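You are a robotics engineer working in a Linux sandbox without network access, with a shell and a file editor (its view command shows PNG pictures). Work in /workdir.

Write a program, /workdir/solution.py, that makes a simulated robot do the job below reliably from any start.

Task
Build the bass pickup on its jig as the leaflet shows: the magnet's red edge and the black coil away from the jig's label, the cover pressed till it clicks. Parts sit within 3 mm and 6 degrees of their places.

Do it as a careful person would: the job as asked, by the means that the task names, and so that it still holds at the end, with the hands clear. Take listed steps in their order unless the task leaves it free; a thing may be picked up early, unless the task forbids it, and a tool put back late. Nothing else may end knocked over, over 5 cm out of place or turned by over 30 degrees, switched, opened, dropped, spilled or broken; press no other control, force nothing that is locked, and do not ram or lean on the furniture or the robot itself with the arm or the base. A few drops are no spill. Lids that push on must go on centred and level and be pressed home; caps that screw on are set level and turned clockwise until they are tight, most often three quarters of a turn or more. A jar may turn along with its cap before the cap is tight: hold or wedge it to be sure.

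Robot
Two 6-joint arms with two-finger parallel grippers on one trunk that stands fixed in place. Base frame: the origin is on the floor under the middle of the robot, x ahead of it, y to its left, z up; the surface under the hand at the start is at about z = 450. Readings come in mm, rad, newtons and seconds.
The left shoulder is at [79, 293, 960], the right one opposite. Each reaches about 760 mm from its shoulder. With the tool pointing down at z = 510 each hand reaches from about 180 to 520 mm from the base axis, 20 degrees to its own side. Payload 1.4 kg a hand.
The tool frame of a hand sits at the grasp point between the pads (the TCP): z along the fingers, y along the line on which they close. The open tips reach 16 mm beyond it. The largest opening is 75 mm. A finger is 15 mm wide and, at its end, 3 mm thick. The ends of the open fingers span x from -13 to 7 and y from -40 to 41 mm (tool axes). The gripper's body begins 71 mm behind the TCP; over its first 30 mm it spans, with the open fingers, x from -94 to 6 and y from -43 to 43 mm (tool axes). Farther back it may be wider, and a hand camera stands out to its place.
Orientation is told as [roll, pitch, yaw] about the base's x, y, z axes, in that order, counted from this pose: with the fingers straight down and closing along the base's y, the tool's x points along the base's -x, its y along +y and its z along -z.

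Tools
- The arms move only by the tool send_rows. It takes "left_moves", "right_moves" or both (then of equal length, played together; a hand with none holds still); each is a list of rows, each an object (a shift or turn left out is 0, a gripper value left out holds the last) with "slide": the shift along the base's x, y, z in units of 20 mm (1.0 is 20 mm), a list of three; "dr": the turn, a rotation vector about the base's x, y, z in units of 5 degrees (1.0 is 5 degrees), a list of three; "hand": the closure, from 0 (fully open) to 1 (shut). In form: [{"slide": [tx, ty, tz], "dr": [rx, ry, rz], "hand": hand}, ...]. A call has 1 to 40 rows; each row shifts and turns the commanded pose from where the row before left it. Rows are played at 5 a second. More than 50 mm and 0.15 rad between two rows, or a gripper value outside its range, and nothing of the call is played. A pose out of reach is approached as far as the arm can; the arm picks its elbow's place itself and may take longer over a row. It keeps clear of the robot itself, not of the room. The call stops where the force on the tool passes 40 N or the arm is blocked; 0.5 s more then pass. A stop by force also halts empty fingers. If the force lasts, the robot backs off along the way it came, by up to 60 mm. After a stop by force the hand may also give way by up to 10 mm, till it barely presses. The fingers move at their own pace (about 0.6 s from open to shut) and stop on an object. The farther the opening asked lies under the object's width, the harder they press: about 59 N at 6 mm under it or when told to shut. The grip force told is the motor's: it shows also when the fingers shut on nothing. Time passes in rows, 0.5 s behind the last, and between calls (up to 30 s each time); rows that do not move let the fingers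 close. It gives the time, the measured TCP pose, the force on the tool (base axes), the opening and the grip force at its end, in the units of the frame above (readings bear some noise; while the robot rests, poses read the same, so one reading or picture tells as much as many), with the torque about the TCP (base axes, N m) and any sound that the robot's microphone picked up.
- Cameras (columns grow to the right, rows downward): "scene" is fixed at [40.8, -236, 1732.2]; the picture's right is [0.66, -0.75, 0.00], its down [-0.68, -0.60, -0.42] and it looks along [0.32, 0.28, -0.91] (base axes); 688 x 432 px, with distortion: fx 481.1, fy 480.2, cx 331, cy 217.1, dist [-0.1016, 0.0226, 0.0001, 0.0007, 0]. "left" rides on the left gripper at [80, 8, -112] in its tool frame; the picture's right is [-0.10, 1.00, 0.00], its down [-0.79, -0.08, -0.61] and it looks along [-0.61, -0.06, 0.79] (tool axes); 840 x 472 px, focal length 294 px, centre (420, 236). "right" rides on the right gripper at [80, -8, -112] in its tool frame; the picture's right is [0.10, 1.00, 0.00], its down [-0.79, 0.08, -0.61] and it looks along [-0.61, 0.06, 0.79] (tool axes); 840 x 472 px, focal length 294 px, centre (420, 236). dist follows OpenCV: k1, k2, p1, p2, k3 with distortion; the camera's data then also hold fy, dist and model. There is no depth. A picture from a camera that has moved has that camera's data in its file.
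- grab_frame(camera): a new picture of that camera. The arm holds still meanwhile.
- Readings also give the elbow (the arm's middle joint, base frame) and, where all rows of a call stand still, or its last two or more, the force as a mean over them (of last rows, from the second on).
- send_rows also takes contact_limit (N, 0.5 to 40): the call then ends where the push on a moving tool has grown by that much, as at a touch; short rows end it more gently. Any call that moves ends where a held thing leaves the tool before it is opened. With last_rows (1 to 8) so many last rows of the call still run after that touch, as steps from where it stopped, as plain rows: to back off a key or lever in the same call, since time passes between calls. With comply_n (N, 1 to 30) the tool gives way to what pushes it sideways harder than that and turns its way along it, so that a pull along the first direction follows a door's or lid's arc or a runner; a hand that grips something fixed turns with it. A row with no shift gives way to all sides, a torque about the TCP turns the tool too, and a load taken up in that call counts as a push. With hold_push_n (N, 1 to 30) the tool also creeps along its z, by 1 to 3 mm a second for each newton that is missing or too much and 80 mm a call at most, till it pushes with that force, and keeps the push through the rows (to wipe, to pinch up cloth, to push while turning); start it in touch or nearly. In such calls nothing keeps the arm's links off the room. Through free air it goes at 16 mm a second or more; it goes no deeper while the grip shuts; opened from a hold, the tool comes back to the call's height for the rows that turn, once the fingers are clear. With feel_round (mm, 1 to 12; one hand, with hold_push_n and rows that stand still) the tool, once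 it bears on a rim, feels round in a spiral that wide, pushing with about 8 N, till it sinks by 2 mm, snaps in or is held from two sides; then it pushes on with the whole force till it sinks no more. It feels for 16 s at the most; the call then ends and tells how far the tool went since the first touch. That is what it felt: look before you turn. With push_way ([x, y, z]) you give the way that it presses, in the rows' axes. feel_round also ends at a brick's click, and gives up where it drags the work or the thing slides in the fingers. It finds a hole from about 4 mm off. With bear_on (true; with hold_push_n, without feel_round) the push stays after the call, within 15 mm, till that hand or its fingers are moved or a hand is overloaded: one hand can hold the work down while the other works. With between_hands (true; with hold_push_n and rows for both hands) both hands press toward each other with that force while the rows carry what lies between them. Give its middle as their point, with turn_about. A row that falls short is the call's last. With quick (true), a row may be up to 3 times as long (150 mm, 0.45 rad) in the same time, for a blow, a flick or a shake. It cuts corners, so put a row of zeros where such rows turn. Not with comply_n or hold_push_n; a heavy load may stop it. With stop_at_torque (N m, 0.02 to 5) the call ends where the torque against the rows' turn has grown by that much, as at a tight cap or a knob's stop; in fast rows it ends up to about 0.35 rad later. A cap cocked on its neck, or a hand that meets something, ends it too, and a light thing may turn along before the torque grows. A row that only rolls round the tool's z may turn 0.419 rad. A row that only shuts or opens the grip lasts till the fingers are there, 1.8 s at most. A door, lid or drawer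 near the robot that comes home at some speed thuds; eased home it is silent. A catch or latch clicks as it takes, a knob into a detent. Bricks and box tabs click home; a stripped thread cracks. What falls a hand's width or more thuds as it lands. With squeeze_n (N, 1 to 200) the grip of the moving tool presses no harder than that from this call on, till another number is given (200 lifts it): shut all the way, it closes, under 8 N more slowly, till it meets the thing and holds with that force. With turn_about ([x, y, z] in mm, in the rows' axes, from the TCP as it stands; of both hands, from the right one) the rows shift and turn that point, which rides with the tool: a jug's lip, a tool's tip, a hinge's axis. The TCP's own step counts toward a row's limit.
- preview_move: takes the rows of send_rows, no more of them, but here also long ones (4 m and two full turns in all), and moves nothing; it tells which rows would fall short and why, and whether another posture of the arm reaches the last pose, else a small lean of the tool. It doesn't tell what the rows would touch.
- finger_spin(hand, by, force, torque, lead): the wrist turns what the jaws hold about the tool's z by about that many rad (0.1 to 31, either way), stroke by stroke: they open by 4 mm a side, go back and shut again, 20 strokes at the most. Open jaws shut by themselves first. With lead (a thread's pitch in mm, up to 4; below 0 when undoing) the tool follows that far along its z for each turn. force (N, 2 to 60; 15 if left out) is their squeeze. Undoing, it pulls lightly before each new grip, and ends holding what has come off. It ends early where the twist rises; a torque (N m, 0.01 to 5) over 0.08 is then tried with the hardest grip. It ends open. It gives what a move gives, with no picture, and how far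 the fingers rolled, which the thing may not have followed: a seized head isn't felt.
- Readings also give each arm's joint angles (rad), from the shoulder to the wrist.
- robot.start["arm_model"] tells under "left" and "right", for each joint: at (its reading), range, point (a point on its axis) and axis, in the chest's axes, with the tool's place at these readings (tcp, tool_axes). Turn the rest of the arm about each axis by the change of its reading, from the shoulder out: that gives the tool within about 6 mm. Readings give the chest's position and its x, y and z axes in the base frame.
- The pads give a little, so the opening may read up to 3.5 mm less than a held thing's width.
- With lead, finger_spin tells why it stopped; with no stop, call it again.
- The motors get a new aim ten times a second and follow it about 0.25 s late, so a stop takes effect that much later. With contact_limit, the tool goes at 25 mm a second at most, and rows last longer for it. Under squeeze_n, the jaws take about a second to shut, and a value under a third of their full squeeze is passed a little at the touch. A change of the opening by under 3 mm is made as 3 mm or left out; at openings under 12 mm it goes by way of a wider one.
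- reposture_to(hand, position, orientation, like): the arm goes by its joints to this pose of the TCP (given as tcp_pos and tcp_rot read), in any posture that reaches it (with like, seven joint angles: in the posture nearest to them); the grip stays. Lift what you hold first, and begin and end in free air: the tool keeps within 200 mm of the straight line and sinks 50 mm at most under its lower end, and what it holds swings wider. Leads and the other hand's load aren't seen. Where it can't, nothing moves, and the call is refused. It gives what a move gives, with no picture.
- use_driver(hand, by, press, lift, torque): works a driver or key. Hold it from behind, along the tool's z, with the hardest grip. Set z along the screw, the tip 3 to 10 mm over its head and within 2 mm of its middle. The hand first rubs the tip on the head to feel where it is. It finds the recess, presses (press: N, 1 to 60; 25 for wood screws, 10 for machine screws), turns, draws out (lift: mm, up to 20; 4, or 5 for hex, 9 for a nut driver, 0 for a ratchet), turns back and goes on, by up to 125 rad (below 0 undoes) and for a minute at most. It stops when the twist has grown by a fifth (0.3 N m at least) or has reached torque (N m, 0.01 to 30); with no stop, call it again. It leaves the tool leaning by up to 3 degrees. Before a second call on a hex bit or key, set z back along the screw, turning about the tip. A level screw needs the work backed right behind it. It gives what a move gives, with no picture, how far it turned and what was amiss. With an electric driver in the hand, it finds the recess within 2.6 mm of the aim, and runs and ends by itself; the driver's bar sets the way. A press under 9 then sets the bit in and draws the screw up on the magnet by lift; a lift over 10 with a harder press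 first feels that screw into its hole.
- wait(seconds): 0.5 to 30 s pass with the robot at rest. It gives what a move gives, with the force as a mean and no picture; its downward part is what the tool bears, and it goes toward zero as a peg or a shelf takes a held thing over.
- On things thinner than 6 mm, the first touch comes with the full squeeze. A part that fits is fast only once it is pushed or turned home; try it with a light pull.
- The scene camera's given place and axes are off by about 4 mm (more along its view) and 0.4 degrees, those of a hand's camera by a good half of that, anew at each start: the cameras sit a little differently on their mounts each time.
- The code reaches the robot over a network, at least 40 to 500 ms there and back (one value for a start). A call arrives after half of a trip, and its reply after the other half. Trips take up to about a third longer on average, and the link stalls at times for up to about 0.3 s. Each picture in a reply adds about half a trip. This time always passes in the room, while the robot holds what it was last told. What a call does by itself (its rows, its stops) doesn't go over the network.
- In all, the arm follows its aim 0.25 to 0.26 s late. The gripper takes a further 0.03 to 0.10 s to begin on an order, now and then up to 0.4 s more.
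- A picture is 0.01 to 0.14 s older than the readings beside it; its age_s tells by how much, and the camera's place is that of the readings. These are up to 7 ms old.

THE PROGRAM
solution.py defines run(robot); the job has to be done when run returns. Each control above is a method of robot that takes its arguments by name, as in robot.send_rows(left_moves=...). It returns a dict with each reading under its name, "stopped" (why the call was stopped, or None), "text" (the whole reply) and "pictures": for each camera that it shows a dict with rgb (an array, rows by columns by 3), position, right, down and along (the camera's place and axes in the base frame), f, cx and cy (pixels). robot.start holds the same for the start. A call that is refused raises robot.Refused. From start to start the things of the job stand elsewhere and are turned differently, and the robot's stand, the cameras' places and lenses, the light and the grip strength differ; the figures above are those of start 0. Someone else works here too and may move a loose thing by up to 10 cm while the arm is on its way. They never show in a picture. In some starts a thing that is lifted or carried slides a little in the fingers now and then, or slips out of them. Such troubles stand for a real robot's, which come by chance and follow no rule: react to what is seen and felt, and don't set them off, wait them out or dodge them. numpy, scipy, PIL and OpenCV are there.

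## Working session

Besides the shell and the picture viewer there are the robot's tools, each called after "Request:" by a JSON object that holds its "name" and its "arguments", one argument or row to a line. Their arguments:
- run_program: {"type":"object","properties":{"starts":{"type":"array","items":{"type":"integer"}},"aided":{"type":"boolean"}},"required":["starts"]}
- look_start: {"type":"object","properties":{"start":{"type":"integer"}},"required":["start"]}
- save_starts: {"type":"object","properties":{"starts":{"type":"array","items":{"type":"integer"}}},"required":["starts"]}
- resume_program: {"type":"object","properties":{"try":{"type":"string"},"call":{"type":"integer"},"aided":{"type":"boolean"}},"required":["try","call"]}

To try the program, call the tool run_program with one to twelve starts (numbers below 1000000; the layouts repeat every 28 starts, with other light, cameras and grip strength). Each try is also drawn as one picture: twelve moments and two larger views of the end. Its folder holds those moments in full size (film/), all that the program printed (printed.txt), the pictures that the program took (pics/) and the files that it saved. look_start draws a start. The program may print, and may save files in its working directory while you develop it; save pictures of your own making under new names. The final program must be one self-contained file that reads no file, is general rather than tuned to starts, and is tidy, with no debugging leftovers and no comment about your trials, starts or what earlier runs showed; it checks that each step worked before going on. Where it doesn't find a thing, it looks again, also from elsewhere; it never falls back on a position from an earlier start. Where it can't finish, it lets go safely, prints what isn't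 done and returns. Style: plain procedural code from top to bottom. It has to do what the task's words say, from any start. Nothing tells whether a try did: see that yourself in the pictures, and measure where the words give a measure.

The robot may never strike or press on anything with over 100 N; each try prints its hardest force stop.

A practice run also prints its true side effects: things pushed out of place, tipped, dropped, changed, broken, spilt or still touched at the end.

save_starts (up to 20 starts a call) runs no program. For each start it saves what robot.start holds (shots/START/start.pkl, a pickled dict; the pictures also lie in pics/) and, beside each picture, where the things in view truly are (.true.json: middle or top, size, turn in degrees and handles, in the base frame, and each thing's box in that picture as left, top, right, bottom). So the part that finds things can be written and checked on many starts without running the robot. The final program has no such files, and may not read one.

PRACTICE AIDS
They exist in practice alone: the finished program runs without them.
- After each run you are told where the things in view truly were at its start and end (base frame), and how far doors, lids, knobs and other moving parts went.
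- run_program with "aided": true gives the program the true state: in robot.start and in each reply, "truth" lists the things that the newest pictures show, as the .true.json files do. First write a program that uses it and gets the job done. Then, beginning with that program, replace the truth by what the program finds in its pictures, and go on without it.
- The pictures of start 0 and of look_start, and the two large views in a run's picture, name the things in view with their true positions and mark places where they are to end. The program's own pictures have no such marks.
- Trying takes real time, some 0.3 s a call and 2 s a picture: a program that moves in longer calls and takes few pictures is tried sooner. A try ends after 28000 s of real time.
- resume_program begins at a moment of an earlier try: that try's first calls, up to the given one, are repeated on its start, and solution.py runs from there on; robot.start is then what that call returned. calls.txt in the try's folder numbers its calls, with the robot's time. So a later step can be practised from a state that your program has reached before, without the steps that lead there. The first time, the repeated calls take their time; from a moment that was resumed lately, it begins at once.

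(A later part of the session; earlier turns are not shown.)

Request:
{"name": "run_program", "arguments": {
  "starts": [5,8,24,25,28,30,31,22,23]
}}

```text
start 5: the program ran to its end; ended at 1480 s after 1017 calls; force stops 0; side effects: none; picture: runs/031_start5/film.png
truly, at the start (base frame, mm): base plate middle [343.0, 105.0, 757.0], turned -90.0 degrees; bar magnet middle [324.0, -171.0, 744.0], turned -83.0 degrees; black coil middle [666.0, -18.0, 746.0], turned 101.0 degrees; cream coil middle [406.0, -121.0, 746.0], turned 147.0 degrees; pole piece middle [481.0, 116.0, 752.0], turned 163.0 degrees; pole piece middle [557.0, 266.0, 752.0], turned -20.0 degrees; pole piece middle [620.0, -135.0, 752.0], turned 17.0 degrees; pole piece middle [409.0, 249.0, 752.0], turned 82.0 degrees; pole piece middle [497.0, -82.0, 752.0], turned 59.0 degrees; pole piece middle [633.0, 129.0, 752.0], turned 80.0 degrees; pole piece middle [516.0, 244.0, 752.0], turned 71.0 degrees; pole piece middle [392.0, 213.0, 752.0], turned -64.0 degrees; mounting ring middle [584.0, 36.0, 745.0], turned -88.0 degrees; pickup cover middle [296.0, -57.0, 751.0], turned -81.0 degrees; pilot lens middle [323.0, 450.0, 750.0], turned -90.0 degrees; fuse cap middle [383.0, 450.0, 753.0], turned -90.0 degrees
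truly, at the end (base frame, mm): black coil middle [486.0, 15.0, 772.0], turned 90.0 degrees; cream coil middle [462.0, 15.0, 772.0], turned -90.0 degrees; pole piece middle [461.0, 5.0, 771.0], turned 161.0 degrees; pole piece middle [462.0, -14.0, 771.0], turned 82.0 degrees; pole piece middle [485.0, 24.0, 771.0], turned 165.0 degrees; pole piece middle [462.0, 43.0, 771.0], turned -129.0 degrees; pole piece middle [486.0, 43.0, 771.0], turned 72.0 degrees; pole piece middle [485.0, 5.0, 771.0], turned -174.0 degrees; pole piece middle [485.0, -14.0, 771.0], turned -169.0 degrees; pole piece middle [462.0, 24.0, 771.0], turned -94.0 degrees; mounting ring middle [474.0, 14.0, 764.0], turned -90.0 degrees; pickup cover middle [474.0, 14.0, 770.0], turned -90.0 degrees; pilot lens middle [323.0, 450.0, 750.0], turned -90.0 degrees; fuse cap middle [383.0, 450.0, 753.0], turned -90.0 degrees; valve shield middle [448.0, 450.0, 769.0], turned -90.0 degrees; pointer knob middle [412.0, 376.0, 749.0], turned -70.0 degrees
real 2442 cpu 164 MB 300 seated 14 surveys 1 misses 5 lost 0

start 8: the program ran to its end; ended at 1111 s after 596 calls; force stops 0; side effects: none; picture: runs/031_start8/film.png
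truly, at the start (base frame, mm): base plate middle [243.0, 105.0, 757.0], turned -90.0 degrees; bar magnet middle [356.0, -100.0, 744.0], turned 167.0 degrees; black coil middle [216.0, -196.0, 746.0], turned -133.0 degrees; cream coil middle [441.0, -155.0, 746.0], turned 167.0 degrees; pole piece middle [288.0, 275.0, 752.0], turned 143.0 degrees; pole piece middle [470.0, 0.0, 752.0], turned -162.0 degrees; pole piece middle [372.0, 114.0, 752.0], turned -14.0 degrees; pole piece middle [490.0, -98.0, 752.0], turned -15.0 degrees; pole piece middle [428.0, -10.0, 752.0], turned 36.0 degrees; pole piece middle [578.0, 88.0, 752.0], turned -163.0 degrees; pole piece middle [436.0, 93.0, 752.0], turned -66.0 degrees; mounting ring middle [535.0, -3.0, 745.0], turned 87.0 degrees; pickup cover middle [239.0, -68.0, 751.0], turned 101.0 degrees; pointer knob middle [312.0, 377.0, 749.0], turned -70.0 degrees; pointer knob middle [378.0, 377.0, 749.0], turned -125.0 degrees; pointer knob middle [444.0, 376.0, 749.0], turned -50.0 degrees
truly, at the end (base frame, mm): base plate middle [373.0, 15.0, 765.0], turned -90.0 degrees; black coil middle [384.0, 15.0, 772.0], turned -90.0 degrees; cream coil middle [360.0, 15.0, 772.0], turned -90.0 degrees; pole piece middle [384.0, 44.0, 771.0], turned -21.0 degrees; pole piece middle [385.0, 5.0, 771.0], turned -146.0 degrees; pole piece middle [360.0, 25.0, 771.0], turned -59.0 degrees; pole piece middle [385.0, -14.0, 771.0], turned -169.0 degrees; pole piece middle [384.0, 25.0, 771.0], turned -130.0 degrees; pole piece middle [360.0, 6.0, 771.0], turned 171.0 degrees; pole piece middle [361.0, 44.0, 771.0], turned 168.0 degrees; pole piece middle [361.0, -13.0, 771.0], turned 144.0 degrees; mounting ring middle [373.0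, 15.0, 764.0], turned 91.0 degrees; pickup cover middle [373.0, 15.0, 770.0], turned 90.0 degrees; valve shield middle [348.0, 450.0, 769.0], turned -90.0 degrees; fuse cap middle [283.0, 450.0, 753.0], turned -90.0 degrees; pilot lens middle [223.0, 450.0, 750.0], turned -90.0 degrees
real 1655 cpu 167 MB 290 seated 14 surveys 1 misses 0 lost 0

start 24: the program ran to its end; ended at 1743 s after 871 calls; force stops 0; side effects: none; picture: runs/031_start24/film.png
truly, at the start (base frame, mm): base plate middle [389.0, 327.0, 749.0], turned 165.0 degrees; bar magnet middle [382.0, -105.0, 744.0], turned 88.0 degrees; black coil middle [674.0, -70.0, 746.0], turned 149.0 degrees; cream coil middle [489.0, -118.0, 746.0], turned -116.0 degrees; pole piece middle [408.0, 88.0, 752.0], turned 177.0 degrees; pole piece middle [325.0, 143.0, 752.0], turned 89.0 degrees; pole piece middle [528.0, 290.0, 752.0], turned 81.0 degrees; pole piece middle [509.0, 156.0, 752.0], turned 137.0 degrees; pole piece middle [552.0, 337.0, 752.0], turned -13.0 degrees; pole piece middle [348.0, 76.0, 752.0], turned 69.0 degrees; pole piece middle [678.0, 288.0, 752.0], turned -166.0 degrees; pole piece middle [659.0, 331.0, 752.0], turned -172.0 degrees; mounting ring middle [634.0, 110.0, 745.0], turned -82.0 degrees; pickup cover middle [397.0, -1.0, 751.0], turned -19.0 degrees; pointer knob middle [462.0, 426.0, 749.0], turned -70.0 degrees; pointer knob middle [528.0, 427.0, 749.0], turned -125.0 degrees
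truly, at the end (base frame, mm): black coil middle [534.0, 66.0, 772.0], turned -90.0 degrees; cream coil middle [511.0, 66.0, 772.0], turned -90.0 degrees; pole piece middle [534.0, 94.0, 771.0], turned -14.0 degrees; pole piece middle [511.0, 37.0, 771.0], turned 121.0 degrees; pole piece middle [534.0, 56.0, 771.0], turned -158.0 degrees; pole piece middle [511.0, 75.0, 771.0], turned -86.0 degrees; pole piece middle [535.0, 75.0, 771.0], turned 104.0 degrees; pole piece middle [510.0, 94.0, 771.0], turned 99.0 degrees; pole piece middle [510.0, 56.0, 771.0], turned 135.0 degrees; pole piece middle [535.0, 37.0, 771.0], turned 137.0 degrees; mounting ring middle [523.0, 65.0, 764.0], turned -90.0 degrees; pickup cover middle [523.0, 65.0, 770.0], turned -90.0 degrees; pilot lens middle [373.0, 500.0, 750.0], turned -90.0 degrees; fuse cap middle [433.0, 500.0, 753.0], turned -90.0 degrees; pointer knob middle [462.0, 426.0, 749.0], turned -70.0 degrees; valve shield middle [498.0, 500.0, 769.0], turned -90.0 degrees
real 2470 cpu 205 MB 300 seated 14 surveys 2 misses 5 lost 0

start 25: the program ran to its end; ended at 1341 s after 683 calls; force stops 0; side effects: none; picture: runs/031_start25/film.png
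truly, at the start (base frame, mm): base plate middle [243.0, 105.0, 757.0], turned -90.0 degrees; bar magnet middle [287.0, -172.0, 744.0], turned 68.0 degrees; black coil middle [536.0, -144.0, 746.0], turned 118.0 degrees; cream coil middle [391.0, -163.0, 746.0], turned 102.0 degrees; pole piece middle [244.0, 12.0, 752.0], turned 11.0 degrees; pole piece middle [222.0, 241.0, 752.0], turned 89.0 degrees; pole piece middle [519.0, 114.0, 752.0], turned 52.0 degrees; pole piece middle [191.0, 129.0, 752.0], turned -69.0 degrees; pole piece middle [504.0, 142.0, 752.0], turned 19.0 degrees; pole piece middle [352.0, 257.0, 752.0], turned -93.0 degrees; pole piece middle [230.0, -158.0, 752.0], turned 132.0 degrees; pole piece middle [520.0, 237.0, 752.0], turned 130.0 degrees; mounting ring middle [470.0, 7.0, 745.0], turned -102.0 degrees; pickup cover middle [295.0, -70.0, 751.0], turned -91.0 degrees; pointer knob middle [378.0, 377.0, 749.0], turned -125.0 degrees; pointer knob middle [312.0, 377.0, 749.0], turned -70.0 degrees
truly, at the end (base frame, mm): base plate middle [372.0, 15.0, 765.0], turned -90.0 degrees; black coil middle [385.0, 16.0, 772.0], turned 90.0 degrees; cream coil middle [360.0, 15.0, 772.0], turned 90.0 degrees; pole piece middle [361.0, 44.0, 771.0], turned -155.0 degrees; pole piece middle [385.0, -13.0, 771.0], turned 164.0 degrees; pole piece middle [360.0, -14.0, 771.0], turned 48.0 degrees; pole piece middle [361.0, 6.0, 771.0], turned 137.0 degrees; pole piece middle [361.0, 25.0, 771.0], turned -170.0 degrees; pole piece middle [385.0, 25.0, 771.0], turned -137.0 degrees; pole piece middle [385.0, 44.0, 771.0], turned -124.0 degrees; pole piece middle [385.0, 6.0, 771.0], turned -97.0 degrees; mounting ring middle [372.0, 15.0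, 764.0], turned -90.0 degrees; pickup cover middle [372.0, 15.0, 770.0], turned -90.0 degrees; valve shield middle [348.0, 450.0, 769.0], turned -90.0 degrees; fuse cap middle [283.0, 450.0, 753.0], turned -90.0 degrees; pilot lens middle [223.0, 450.0, 750.0], turned -90.0 degrees
real 1851 cpu 183 MB 299 seated 14 surveys 2 misses 0 lost 1

start 28: the program ran to its end; ended at 1144 s after 623 calls; force stops 0; side effects: none; picture: runs/031_start28/film.png
truly, at the start (base frame, mm): base plate middle [266.0, 125.0, 755.0], turned 70.0 degrees; bar magnet middle [562.0, -219.0, 744.0], turned 142.0 degrees; black coil middle [372.0, -180.0, 746.0], turned 70.0 degrees; cream coil middle [327.0, -34.0, 746.0], turned -12.0 degrees; pole piece middle [282.0, -116.0, 752.0], turned -86.0 degrees; pole piece middle [457.0, -139.0, 752.0], turned 16.0 degrees; pole piece middle [350.0, 69.0, 752.0], turned -130.0 degrees; pole piece middle [545.0, 206.0, 752.0], turned -77.0 degrees; pole piece middle [538.0, -133.0, 752.0], turned -82.0 degrees; pole piece middle [568.0, 157.0, 752.0], turned 148.0 degrees; pole piece middle [369.0, 14.0, 752.0], turned 178.0 degrees; pole piece middle [476.0, 3.0, 752.0], turned -59.0 degrees; mounting ring middle [557.0, -12.0, 745.0], turned 68.0 degrees; pickup cover middle [265.0, -212.0, 751.0], turned -48.0 degrees; pointer knob middle [362.0, 327.0, 749.0], turned -70.0 degrees; pointer knob middle [428.0, 327.0, 749.0], turned -125.0 degrees
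truly, at the end (base frame, mm): base plate middle [423.0, -35.0, 765.0], turned 90.0 degrees; black coil middle [435.0, -36.0, 772.0], turned 90.0 degrees; cream coil middle [411.0, -36.0, 772.0], turned 90.0 degrees; pole piece middle [411.0, -26.0, 771.0], turned 98.0 degrees; pole piece middle [411.0, -64.0, 771.0], turned 34.0 degrees; pole piece middle [411.0, -7.0, 771.0], turned -111.0 degrees; pole piece middle [435.0, -7.0, 771.0], turned -105.0 degrees; pole piece middle [435.0, -64.0, 771.0], turned -45.0 degrees; pole piece middle [435.0, -46.0, 771.0], turned 120.0 degrees; pole piece middle [435.0, -26.0, 771.0], turned -45.0 degrees; pole piece middle [411.0, -45.0, 771.0], turned -133.0 degrees; mounting ring middle [423.0, -35.0, 764.0], turned 90.0 degrees; pickup cover middle [423.0, -35.0, 770.0], turned 90.0 degrees; fuse cap middle [333.0, 400.0, 753.0], turned -90.0 degrees; pilot lens middle [273.0, 400.0, 750.0], turned -90.0 degrees; valve shield middle [398.0, 400.0, 769.0], turned -90.0 degrees
real 1751 cpu 157 MB 319 seated 14 surveys 1 misses 1 lost 0

start 30: the program ran to its end; ended at 1419 s after 714 calls; force stops 0; side effects: none; picture: runs/031_start30/film.png
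truly, at the start (base frame, mm): base plate middle [325.0, 243.0, 749.0], turned 46.0 degrees; bar magnet middle [414.0, -133.0, 744.0], turned -96.0 degrees; black coil middle [574.0, -46.0, 746.0], turned 130.0 degrees; cream coil middle [505.0, -129.0, 746.0], turned 14.0 degrees; pole piece middle [385.0, 67.0, 752.0], turned -13.0 degrees; pole piece middle [528.0, 62.0, 752.0], turned 52.0 degrees; pole piece middle [591.0, 330.0, 752.0], turned -177.0 degrees; pole piece middle [326.0, 74.0, 752.0], turned 162.0 degrees; pole piece middle [524.0, 155.0, 752.0], turned -77.0 degrees; pole piece middle [562.0, 343.0, 752.0], turned -117.0 degrees; pole piece middle [404.0, 3.0, 752.0], turned -32.0 degrees; pole piece middle [499.0, -35.0, 752.0], turned 104.0 degrees; mounting ring middle [616.0, 116.0, 745.0], turned 77.0 degrees; pickup cover middle [327.0, -43.0, 751.0], turned 121.0 degrees; pointer knob middle [412.0, 426.0, 749.0], turned -70.0 degrees; pointer knob middle [478.0, 427.0, 749.0], turned -125.0 degrees
truly, at the end (base frame, mm): base plate middle [473.0, 65.0, 765.0], turned -90.0 degrees; black coil middle [484.0, 65.0, 772.0], turned 90.0 degrees; cream coil middle [460.0, 66.0, 772.0], turned 90.0 degrees; pole piece middle [461.0, 94.0, 771.0], turned -13.0 degrees; pole piece middle [460.0, 38.0, 771.0], turned 5.0 degrees; pole piece middle [485.0, 75.0, 771.0], turned 2.0 degrees; pole piece middle [460.0, 75.0, 771.0], turned -17.0 degrees; pole piece middle [461.0, 56.0, 771.0], turned 105.0 degrees; pole piece middle [484.0, 94.0, 771.0], turned -143.0 degrees; pole piece middle [484.0, 37.0, 771.0], turned 178.0 degrees; pole piece middle [484.0, 55.0, 771.0], turned 106.0 degrees; mounting ring middle [473.0, 65.0, 764.0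], turned 90.0 degrees; pickup cover middle [473.0, 65.0, 770.0], turned 90.0 degrees; pilot lens middle [323.0, 500.0, 750.0], turned -90.0 degrees; fuse cap middle [383.0, 500.0, 753.0], turned -90.0 degrees; pointer knob middle [412.0, 426.0, 749.0], turned -70.0 degrees
real 1999 cpu 162 MB 326 seated 14 surveys 1 misses 1 lost 0

start 31: the program ran to its end; ended at 1382 s after 788 calls; force stops 0; side effects: none; picture: runs/031_start31/film.png
truly, at the start (base frame, mm): base plate middle [564.0, 159.0, 749.0], turned 176.0 degrees; bar magnet middle [535.0, -39.0, 744.0], turned -16.0 degrees; black coil middle [283.0, -98.0, 746.0], turned 79.0 degrees; cream coil middle [509.0, -130.0, 746.0], turned 43.0 degrees; pole piece middle [467.0, 159.0, 752.0], turned -42.0 degrees; pole piece middle [339.0, 77.0, 752.0], turned 28.0 degrees; pole piece middle [606.0, -44.0, 752.0], turned 71.0 degrees; pole piece middle [280.0, 78.0, 752.0], turned 150.0 degrees; pole piece middle [368.0, -66.0, 752.0], turned 86.0 degrees; pole piece middle [446.0, 305.0, 752.0], turned 47.0 degrees; pole piece middle [235.0, 137.0, 752.0], turned 73.0 degrees; pole piece middle [345.0, 132.0, 752.0], turned 170.0 degrees; mounting ring middle [536.0, 64.0, 745.0], turned -95.0 degrees; pickup cover middle [305.0, 1.0, 751.0], turned 0.0 degrees; pointer knob middle [362.0, 427.0, 749.0], turned -70.0 degrees; pointer knob middle [428.0, 427.0, 749.0], turned -125.0 degrees
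truly, at the end (base frame, mm): black coil middle [435.0, 65.0, 772.0], turned 90.0 degrees; cream coil middle [411.0, 65.0, 772.0], turned 90.0 degrees; pole piece middle [411.0, 56.0, 771.0], turned -54.0 degrees; pole piece middle [411.0, 94.0, 771.0], turned 45.0 degrees; pole piece middle [435.0, 94.0, 771.0], turned 87.0 degrees; pole piece middle [435.0, 56.0, 771.0], turned 179.0 degrees; pole piece middle [435.0, 75.0, 771.0], turned -66.0 degrees; pole piece middle [435.0, 37.0, 771.0], turned -179.0 degrees; pole piece middle [411.0, 75.0, 771.0], turned -166.0 degrees; pole piece middle [411.0, 37.0, 771.0], turned -173.0 degrees; mounting ring middle [423.0, 65.0, 764.0], turned -90.0 degrees; pickup cover middle [423.0, 65.0, 770.0], turned -90.0 degrees; pilot lens middle [273.0, 500.0, 750.0], turned -90.0 degrees; pointer knob middle [362.0, 427.0, 749.0], turned -70.0 degrees; fuse cap middle [333.0, 500.0, 753.0], turned -90.0 degrees; valve shield middle [398.0, 500.0, 769.0], turned -90.0 degrees
real 2057 cpu 172 MB 292 seated 14 surveys 1 misses 4 lost 0

start 22: the program ran to its end; ended at 1748 s after 866 calls; force stops 0; side effects: none; picture: runs/031_start22/film.png
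truly, at the start (base frame, mm): base plate middle [325.0, 76.0, 755.0], turned 69.0 degrees; bar magnet middle [319.0, -296.0, 744.0], turned 78.0 degrees; black coil middle [478.0, -258.0, 746.0], turned 67.0 degrees; cream coil middle [306.0, -78.0, 746.0], turned -92.0 degrees; pole piece middle [298.0, -174.0, 752.0], turned 27.0 degrees; pole piece middle [514.0, 154.0, 752.0], turned -51.0 degrees; pole piece middle [656.0, 109.0, 752.0], turned -131.0 degrees; pole piece middle [604.0, 92.0, 752.0], turned 141.0 degrees; pole piece middle [640.0, -107.0, 752.0], turned -103.0 degrees; pole piece middle [412.0, 128.0, 752.0], turned 0.0 degrees; pole piece middle [335.0, -189.0, 752.0], turned 95.0 degrees; pole piece middle [574.0, 178.0, 752.0], turned -135.0 degrees; mounting ring middle [562.0, -89.0, 745.0], turned -95.0 degrees; pickup cover middle [396.0, -107.0, 751.0], turned 93.0 degrees; pointer knob middle [412.0, 276.0, 749.0], turned -70.0 degrees; pointer knob middle [478.0, 277.0, 749.0], turned -125.0 degrees
truly, at the end (base frame, mm): base plate middle [473.0, -85.0, 765.0], turned 90.0 degrees; pole piece middle [461.0, -113.0, 771.0], turned 55.0 degrees; pole piece middle [486.0, -113.0, 771.0], turned 86.0 degrees; pole piece middle [485.0, -56.0, 771.0], turned 108.0 degrees; pole piece middle [485.0, -75.0, 771.0], turned 97.0 degrees; pole piece middle [461.0, -95.0, 771.0], turned -74.0 degrees; pole piece middle [461.0, -75.0, 771.0], turned 119.0 degrees; pole piece middle [461.0, -56.0, 771.0], turned -70.0 degrees; pole piece middle [485.0, -94.0, 771.0], turned -45.0 degrees; mounting ring middle [473.0, -85.0, 764.0], turned -90.0 degrees; pickup cover middle [473.0, -85.0, 770.0], turned 90.0 degrees; pilot lens middle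 [323.0, 350.0, 750.0], turned -90.0 degrees; fuse cap middle [383.0, 350.0, 753.0], turned -90.0 degrees; valve shield middle [448.0, 350.0, 769.0], turned -90.0 degrees; pointer knob middle [412.0, 276.0, 749.0], turned -70.0 degrees; valve shield middle [514.0, 350.0, 769.0], turned -90.0 degrees
real 2409 cpu 174 MB 346 seated 14 surveys 1 misses 4 lost 0

start 23: the program ran to its end; ended at 1192 s after 726 calls; force stops 0; side effects: none; picture: runs/031_start23/film.png
truly, at the start (base frame, mm): base plate middle [344.0, 271.0, 749.0], turned 172.0 degrees; bar magnet middle [691.0, -208.0, 744.0], turned 34.0 degrees; black coil middle [572.0, -169.0, 746.0], turned 59.0 degrees; cream coil middle [335.0, -120.0, 746.0], turned -12.0 degrees; pole piece middle [555.0, 117.0, 752.0], turned -85.0 degrees; pole piece middle [512.0, -92.0, 752.0], turned -59.0 degrees; pole piece middle [398.0, -6.0, 752.0], turned 122.0 degrees; pole piece middle [394.0, 49.0, 752.0], turned 179.0 degrees; pole piece middle [369.0, 166.0, 752.0], turned 82.0 degrees; pole piece middle [261.0, 68.0, 752.0], turned 154.0 degrees; pole piece middle [433.0, -136.0, 752.0], turned 144.0 degrees; pole piece middle [523.0, 247.0, 752.0], turned -60.0 degrees; mounting ring middle [615.0, -2.0, 745.0], turned 69.0 degrees; pickup cover middle [312.0, -18.0, 751.0], turned 108.0 degrees; pointer knob middle [412.0, 377.0, 749.0], turned -70.0 degrees; pointer knob middle [478.0, 378.0, 749.0], turned -125.0 degrees
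truly, at the end (base frame, mm): base plate middle [473.0, 15.0, 765.0], turned 90.0 degrees; black coil middle [485.0, 16.0, 772.0], turned 90.0 degrees; cream coil middle [461.0, 16.0, 772.0], turned 91.0 degrees; pole piece middle [485.0, 6.0, 771.0], turned -98.0 degrees; pole piece middle [485.0, -13.0, 771.0], turned -59.0 degrees; pole piece middle [461.0, 44.0, 771.0], turned 123.0 degrees; pole piece middle [461.0, 25.0, 771.0], turned -15.0 degrees; pole piece middle [461.0, 6.0, 771.0], turned 95.0 degrees; pole piece middle [485.0, 25.0, 771.0], turned -162.0 degrees; pole piece middle [462.0, -12.0, 771.0], turned -53.0 degrees; pole piece middle [485.0, 44.0, 771.0], turned 120.0 degrees; mounting ring middle [474.0, 15.0, 764.0], turned 90.0 degrees; pickup cover middle [473.0, 15.0, 770.0], turned 90.0 degrees; pilot lens middle [323.0, 450.0, 750.0], turned -90.0 degrees; fuse cap middle [383.0, 450.0, 753.0], turned -90.0 degrees; valve shield middle [448.0, 450.0, 769.0], turned -90.0 degrees
real 1724 cpu 163 MB 286 seated 14 surveys 1 misses 0 lost 0
```

View /workdir/runs/031_start24/film.png

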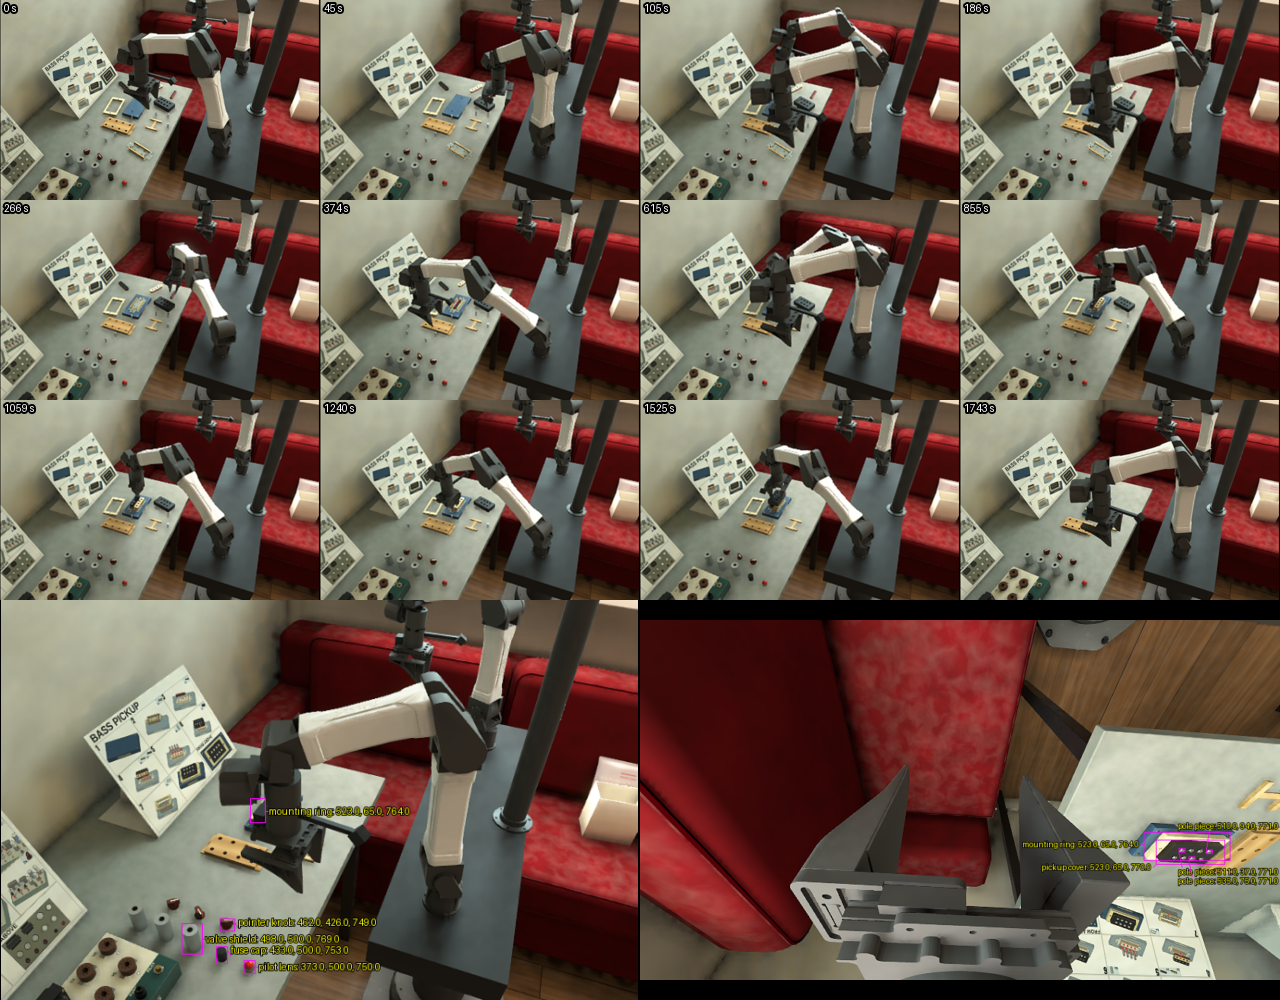

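```bash
cd /workdir; for r in 5 24 31 22 25; do echo == $r; grep -B3 -A1 "enter False\|SURVEY\|LOST\|SETDOWN\|pick False\|CUT\|refused" runs/031_start$r/out.txt | grep -v "^--" | sed 's/  */ /g' | cut -c1-170 | grep -v "SEATED\|place True" | head -60; done
```

```text
== 5
 127 SURVEY#27 True cover:0.74 ring:0.82 cream c:0.77 black c:0.79 magnet:0.86 plate:0.77^ pole 1:0.61 pole 2:0.61 pole 3:0.59 pole 4:0.58 pole 5:0.58 pole 6:0.57 pole 7:
 163 PLAN plate left 1.46 (344,112) yaw-91 lean10 tip [10. 0. 5.] skew 0.00 open 66
 365 look#61 dtool [0.1 0. 0.3] held 0.00 [-0. 0. 0. 0. 0. 0.]
 365 to None
 375 look#62 dtool [-0.4 1. 0.3] held 0.00 [-0. 0. 0. 0. 0. 0.]
 387 SETDOWN True 26 [345. 275. 740.] (329,247) yaw60 lean50
 387 PLAN black coil left 3.74 (338,263) yaw60 lean15 tip [10. 0. 8.] skew 0.00 open 41
 577 look#100 dtool [-0.2 -0.3 -0.1] held 0.79 [-0. -0. -0. 0. -0.2 0. ] | 5 miss 1.5 high -2.8 tilt 0.8
 579 look#101 dtool [ 0.8 -0.2 0.3] held 0.66 [-0. -0. -0. 0. -0.2 0. ] | 6 miss 0.2 high -2.6 tilt 0.9
 590 dip False 2.89 [ 0.3 1.38 -0.98] [5.5, 3.2, 1.2]
 590 enter False [-1.2 1.3 20.4 0.6 -0.7 0.2] [5.5, 3.2, 1.2]
 592 look#102 dtool [-0.7 0.5 -0.1] held 0.77 [-0. 0. -0. 0. -0.1 0. ]
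 731 look#125 dtool [-0.6 0.3 -0.1] held 0.00 [-0. 0. -0. -0. 0. 0.] | 1 miss 1.1 high 0.6 tilt 1.1
 733 look#126 dtool [ 0.9 -0.2 0.1] held 0.00 [ 0. 0. -0. 0. 0. 0.] | 2 miss 0.3 high 0.7 tilt 0.9
 747 dip False 6.19 [ 1.26 0.23 -3.96] [1.6, -2.2, 1.3]
 747 enter False [-1.7 2.3 20.7 0.7 0.1 0.1] [1.6, -2.2, 1.3]
 749 look#127 dtool [-0.7 0.1 -0. ] held 0.00 [-0. 0. -0. -0. 0. -0.]
 1202 draw [-0.4 0.4 22.5 8.5 6.8 1.3] -> [-0.5 0.4 22.7 8.5 6.8 1.2] [2.5, 1.6, -1.4]
 1211 dip False 1.22 [-0.31 -0.52 -0.27] [2.4, 0.2, -1.1]
 1221 dip True -0.80 [0.2 0.36 0.88] [0.7, 1.0, -1.0]
 1221 enter False [-0.7 0.5 23.3 9.2 7.4 1.7] [0.7, 1.0, -1.0]
 1224 look#205 dtool [-1.1 -0.2 -0.1] held 0.90 [ 0.2 -0. -0.4 0.2 -0.1 0.1]
 1301 draw [ 1.8 -1.5 23.8 9.3 7.4 2.2] -> [ 1.6 -2. 24. 9.5 7.6 2.5] [5.4, 1.2, -0.8]
 1312 dip False 2.52 [-0.22 0.28 -0.25] [1.1, 2.1, 0.0]
 1318 dip True -0.80 [ 0.43 -0.48 0.81] [2.4, 1.6, -0.5]
 1318 enter False [ 1.5 -2.2 24.6 10.2 8.3 3. ] [2.4, 1.6, -0.5]
 1321 look#209 dtool [0.4 1.5 1.7] held 0.90 [ 0.2 -0. -0.4 0.3 -0.2 0.2]
 1397 draw [ 1.4 -0.6 24.4 9. 7.1 1.8] -> [ 1.2 -1. 24.6 9.2 7.2 2.1] [2.1, 0.5, -0.2]
 1409 dip False 3.04 [ 0.58 0.32 -0.9 ] [5.5, 0.7, -0.5]
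 1419 dip True -0.80 [-0.03 0.04 0.96] [4.5, 1.8, -0.5]
 1419 enter False [ 1.6 -1.5 24.6 10.1 8.4 2.7] [4.5, 1.8, -0.5]
 1421 look#213 dtool [-0.8 -0.2 0.4] held 0.91 [ 0.2 -0. -0.4 0.3 -0.4 0.2]
== 24
 149 SURVEY#27 True cover:0.75 ring:0.77 cream c:0.68 black c:0.70 magnet:0.87 plate:0.66 rest:0.81 pole 1:0.60 pole 2:0.57 pole 3:0.55 pole 4:0.54 pole 5:0.54 pole 6:0.5
 186 PLAN plate left 1.55 (365,339) yaw-14 lean10 tip [10. 0. 5.] skew 0.00 open 66
 332 PLAN cream coil right 6.86 (475,-133) yaw65 lean30 tip [-20. 0. 5.] skew 0.00 open 41
 338 look#50 dtool [ 0.4 -0. 0.2] score 0.65 moved [-0.1 -0.2 0. 0. -0. -0.1]
 343 look#51 dtool [ 0.3 -0.1 -0.2] score 0.07 moved [-0. 0. 0. -0. 0. -0.]
 343 pick False open 41.00 off 
 497 SURVEY#79 True rest:0.81 cover:0.80 ring:0.69 cream c:0.66 black c:0.65 pole 1:0.62 pole 2:0.55 pole 3:0.55 pole 4:0.51 pole 5:0.49 pole 6:0.47 pole 7:0.46 pole 8:0.
 497 built plate:0.73 magnet:0.82
 636 look#96 dtool [ 0.2 -0.7 -0.1] held 0.00 [-0. 0. 0. 0. 0. 0.]
 636 to None
 645 look#97 dtool [-0.3 2. -0.8] held 0.00 [-0. 0. 0. 0. 0. 0.]
 659 SETDOWN True 26 [370. 275. 740.] (342,259) yaw30 lean50
 670 PLAN black coil left 3.43 (373,277) yaw30 lean-10 tip [0. 0. 8.] skew 0.00 open 41
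 994 look#148 dtool [-0.1 -0. -0.4] held 0.76 [ 0. 0. -0. -0. 0. 0.] | 0 miss 2.1 high 0.7 tilt 0.2
 996 look#149 dtool [0.1 0.1 0.3] held 0.83 [-0. 0. -0. -0. -0. 0.] | 1 miss 0.5 high 1.1 tilt 0.7
 1016 dip False 6.64 [ 0.26 0.76 -3.43] [2.5, -2.7, 1.8]
 1016 enter False [ 1.4 1.8 21.7 0.6 0. 0.1] [2.5, -2.7, 1.8]
 1019 look#150 dtool [0.2 0.2 0.1] held 0.82 [ 0. 0. -0. -0. 0.1 0. ]
 1022 look#151 dtool [-0. -0.5 -0.1] held 0.75 [ 0. -0. -0. 0. 0.1 -0. ] | 0 miss 1.6 high -2.1 tilt 0.1
 1025 look#152 dtool [-0.3 0.4 0.1] held 0.68 [ 0. -0. -0. 0. 0.1 -0. ] | 1 miss 0.2 high -1.9 tilt 0.3
 1042 dip False 3.58 [ 1.17 -0.21 -0.35] [2.0, -1.1, 0.6]
 1042 enter False [ 1.2 1.2 21.7 0.5 -0.1 -0. ] [2.0, -1.1, 0.6]
 1045 look#153 dtool [ 0.7 -0. 0.1] held 0.80 [ 0. 0. -0. -0. 0.1 0. ]
 1051 look#155 dtool [0. 0. 0.2] held 0.77 [ 0. -0. -0. 0. 0. -0.] | 1 miss 0.8 high -1.4 tilt 0.4
 1054 look#156 dtool [0. 0.1 0. ] held 0.77 [ 0. 0. -0. -0. 0.1 0. ] | 2 miss 0.3 high -1.3 tilt 0.3
 1071 dip False 4.22 [ 0.03 0.14 -1.25] [0.9, -1.1, 1.9]
 1071 enter False [ 1. 0.6 21.5 0.1 -0.1 -0. ] [0.9, -1.1, 1.9]
 1074 look#157 dtool [0.3 0.1 0. ] held 0.77 [-0. 0. -0. -0. -0. 0.]
 1077 look#158 dtool [-0.6 0.3 -0.3] held 0.78 [ 0. 0. 0. -0. 0.1 0. ] | 0 miss 1.4 high 1.2 tilt 0.3
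 1080 look#159 dtool [ 0. -1.1 0. ] held 0.79 [ 0. 0. -0. -0. 0.1 0. ] | 1 miss 0.3 high 1.6 tilt 0.6
 1100 dip False 7.13 [-1.88 -0.76 -4.71] [1.6, -0.4, -0.7]
 1100 enter False [ 1.3 -0.7 20.9 -0.2 -0.2 -0.3] [1.6, -0.4, -0.7]
 1102 look#160 dtool [0.4 1.1 0. ] held 0.79 [ 0. 0. -0. -0. 0. 0.]
 1109 look#162 dtool [-0.2 0.2 -0.1] held 0.77 [ 0.1 0. 0.1 -0. 0.4 0. ] | 1 miss 1.2 high -1.6 tilt 0.5
 1111 look#163 dtool [-0. 0.1 0.1] held 0.72 [ 0. 0. -0. -0. 0.1 0. ] | 2 miss 0.4 high -1.8 tilt 0.3
 1128 dip False 3.74 [ 0.74 0.25 -0.66] [-2.4, 0.1, -0.1]
 1128 enter False [ 0.5 1.3 21.6 0.3 -0.1 0.1] [-2.4, 0.1, -0.1]
 1131 look#164 dtool [ 0.3 -0.2 0.3] held 0.81 [ 0. 0. 0. -0. 0.2 0. ]
== 31
 144 SURVEY#27 True cover:0.77 ring:0.72 cream c:0.67 black c:0.71 magnet:0.79 plate:0.69 rest:0.78 pole 1:0.54 pole 2:0.50 pole 3:0.50 pole 4:0.50 pole 5:0.47 pole 6:0.4
 180 PLAN plate left 2.97 (547,184) yaw-4 lean10 tip [-8. 21. 6.] skew 0.00 open 24
 306 look#49 dtool [-0.2 -0.3 0.3] held 0.88 [0. 0. 0.2 0. 0.5 0.1]
 311 look#50 dtool [ 0.4 0.3 -0.3] held 0.82 [ 0.1 0. 0.2 -0. -0.4 0.1] | 0 miss 0.8 high 2.3 tilt 1.3
 330 dip False 7.79 [-2.35 1.14 -6.46] [-0.2, -0.7, 0.6]
 330 enter False [-0.4 0.4 3.8 0. -0.7 0.1] [-0.2, -0.7, 0.6]
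 333 look#51 dtool [ 0.7 -0.3 0.2] held 0.84 [ 0.1 0. 0.3 -0. 0.2 0. ]
 684 look#105 dtool [-0.1 -0.1 -0.4] held 0.53 [ 0. 0. 0. -0. -0.1 -0. ] | 1 miss 0.6 high 1.8 tilt 0.5
 686 look#106 dtool [0.1 0.3 0.2] held 0.49 [ 0. 0. 0. -0. -0. -0.] | 2 miss 0.0 high 1.7 tilt 0.7
 704 dip False 7.23 [-2.12 1.62 -6.19] [0.2, -0.2, 0.0]
 704 enter False [ 0.6 0.2 19.5 0.3 -0.2 0.1] [0.2, -0.2, 0.0]
 707 look#107 dtool [-0.2 -0.1 0.1] held 0.55 [-0. -0. -0. 0. 0. 0.]
 717 look#111 dtool [ 0.1 -0.2 0.1] held 0.63 [ 0. 0. 0. -0. -0. -0.] | 3 miss 0.6 high -1.1 tilt 0.1
 719 look#112 dtool [-0.5 -0.2 -0.5] held 0.52 [ 0. 0. 0. -0. -0. -0.] | 4 miss 0.3 high -1.0 tilt 0.1
 736 dip False 4.52 [-1.59 1.52 -3.36] [1.7, -1.0, 1.8]
 736 enter False [ 0.7 1.1 19.7 0.6 0.2 0.2] [1.7, -1.0, 1.8]
 739 look#113 dtool [0.5 0.2 0.4] held 0.63 [-0. -0. -0. 0. 0. 0.]
 1172 look#186 dtool [-0.3 0.1 -0.2] held 0.75 [-0. 0. 0.1 -0.1 -0.1 0.1] | 0 miss 1.4 high 0.4 tilt 0.6
 1174 look#187 dtool [-0. -0. 0.1] held 0.72 [-0.1 0. 0.1 -0.1 -0.2 0.1] | 1 miss 0.7 high 0.6 tilt 0.7
 1192 dip False 6.07 [-0.56 0.77 -3.4 ] [0.1, -0.6, 1.4]
 1192 enter False [ 1. 1.3 21.2 0.3 0. -0.1] [0.1, -0.6, 1.4]
 1195 look#188 dtool [-0.1 0. 0.4] held 0.75 [-0.1 0. 0.2 -0.1 -0.2 0.2]
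== 22
 158 SURVEY#27 True cover:0.72 ring:0.74 cream c:0.63 black c:0.67 magnet:0.85 plate:0.71^ rest:0.77 pole 1:0.60 pole 2:0.56 pole 3:0.51 pole 4:0.50 pole 5:0.47 pole 6:0.
 158 PLAN plate right 1.23 (326,58) yaw67 lean1 tip [-10. 0. 5.] skew 0.00 open 66
 313 look#44 dtool [ 0.1 0.3 -0.2] held 0.81 [ 0. 0.1 -0.1 -0.1 0.3 -0. ] | 0 miss 0.9 high 1.1 tilt 0.4
 316 look#45 dtool [-0.2 0.3 0.1] held 0.76 [-0. 0. -0.2 -0.1 0.4 -0. ] | 1 miss 0.2 high 1.0 tilt 0.4
 337 dip False 6.53 [-3.29 -2.03 -5.04] [0.2, 0.7, 1.2]
 337 enter False [ 1. -1.4 4. -0.4 -0.3 -0.2] [0.2, 0.7, 1.2]
 340 look#46 dtool [0.3 0.2 0.1] held 0.81 [-0. 0. -0.1 -0.1 0.4 -0.1]
 561 look#78 dtool [-0.2 0. -0.2] held 0.68 [ 0. -0. 0. 0. 0.1 -0. ]
 561 to None
 572 look#79 dtool [-0.4 -0.9 0.2] held 0.81 [-0. 0. -0. -0.1 -0.4 0. ]
 585 SETDOWN True 26 [320. 200. 740.] (320,210) yaw-90 lean45
 592 PLAN pole 1 right 2.59 (314,200) yaw180 lean-20 tip [ 0. 0. 15.] skew 0.00 open 28
 742 look#103 dtool [ 0.1 0.4 -0.1] held 0.75 [-0. -0. -0. 0.1 -0.2 -0. ] | 2 miss 1.6 high 2.4 tilt 0.3
 745 look#104 dtool [ 0.1 0.6 -0.1] held 0.70 [-0. -0. 0. 0. -0.3 -0. ] | 3 miss 0.6 high 2.8 tilt 0.7
 767 dip False 8.29 [-0.88 1.73 -7.59] [-2.0, 0.5, 0.2]
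 767 enter False [-0.5 1. 19.2 -0. 0.1 0.2] [-2.0, 0.5, 0.2]
 770 look#105 dtool [ 0. -0.8 -0.1] held 0.79 [-0. -0. -0. 0. -0.1 -0. ]
 916 look#126 dtool [1.1 0.4 0.2] held 0.00 [-0. -0. 0. 0. 0. -0.]
 916 to None
 922 look#127 dtool [ 0. -0.8 0.1] held 0.00 [ 0. 0. -0. -0. 0. 0.]
 936 SETDOWN True 26 [320. 200. 740.] (320,199) yaw-90 lean-5
 944 PLAN pole 4 right 2.56 (314,200) yaw180 lean-20 tip [ 0. 0. 15.] skew 0.00 open 28
 1200 look#159 dtool [-0.8 -0. -0. ] held 0.00 [-0. 0. -0. -0. -0. 0.] | 0 miss 1.1 high -0.7 tilt 0.7
 1203 look#160 dtool [ 0.1 -0. 0. ] held 0.00 [ 0. -0. 0. 0. 0. -0.] | 1 miss 0.4 high -1.3 tilt 1.0
 1221 dip False 4.21 [-0.76 -0.66 -2.24] [-1.2, -0.6, 0.9]
 1221 enter False [ 0.6 0.6 20.5 0.2 -0.7 0.3] [-1.2, -0.6, 0.9]
 1224 look#161 dtool [ 0.3 0.3 -0. ] held 0.00 [-0. 0. 0. -0. -0. -0.]
 1228 look#162 dtool [ 0.4 -0.5 0.3] held 0.00 [-0. 0. 0. 0. -0. -0.] | 0 miss 0.6 high 1.6 tilt 0.8
 1231 look#163 dtool [-1.1 0.2 -0.2] held 0.00 [-0. -0. -0. 0. -0. 0.] | 1 miss 0.1 high 1.3 tilt 0.9
 1252 dip False 6.80 [-1.29 -1.31 -5.01] [0.8, -0.9, 2.2]
 1252 enter False [ 0.7 0.7 20.3 0. -0.5 0.1] [0.8, -0.9, 2.2]
 1255 look#164 dtool [ 0.8 0.7 -0. ] held 0.00 [-0. 0. -0. 0. -0. 0.]
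== 25
 141 SURVEY#27 True cover:0.73 ring:0.75 cream c:0.68 black c:0.67 magnet:0.84 plate:0.77^ pole 1:0.57 pole 2:0.56 pole 3:0.52 pole 4:0.51 pole 5:0.50 pole 6:0.50 pole 7:
 178 PLAN plate left 0.77 (248,113) yaw-90 lean-0 tip [10. 0. 4.] skew 0.00 open 66
 1071 look#170 dtool [-0.4 -1.3 1. ] score 0.86 moved [-1.2 -0.3 0.1 -0. 0. 0.1] | 1 miss 1.5 high 1.5 tilt 0.7
 1076 dip True 0.49 [ 0.28 0.77 -0.88] [-1.7, -0.1, -0.1]
 1076 look#171 dtool [-0.3 -0.4 -0.4] score 0.87 moved [-0. -0. 0. 0. 0. -0.] | 2 miss 1.2 high 1.0 tilt 0.6
 1082 !!CUT stopped in row 13 (left hand): the held thing left the tool; the commanded pose is now the measured one
 1084 LOST ring 0.00 [475.77 5.72 793.06]
 1084 pick False open 0.00 off 
 1221 SURVEY#199 True rest:0.78 ring:0.83
 1221 built plate:0.81 magnet:0.00 coil:0.00 coil:0.00 pole:0.64 pole:0.62 pole:0.60 pole:0.63 pole:0.68 pole:0.66 pole:0.64 pole:0.70 cover:0.81
```

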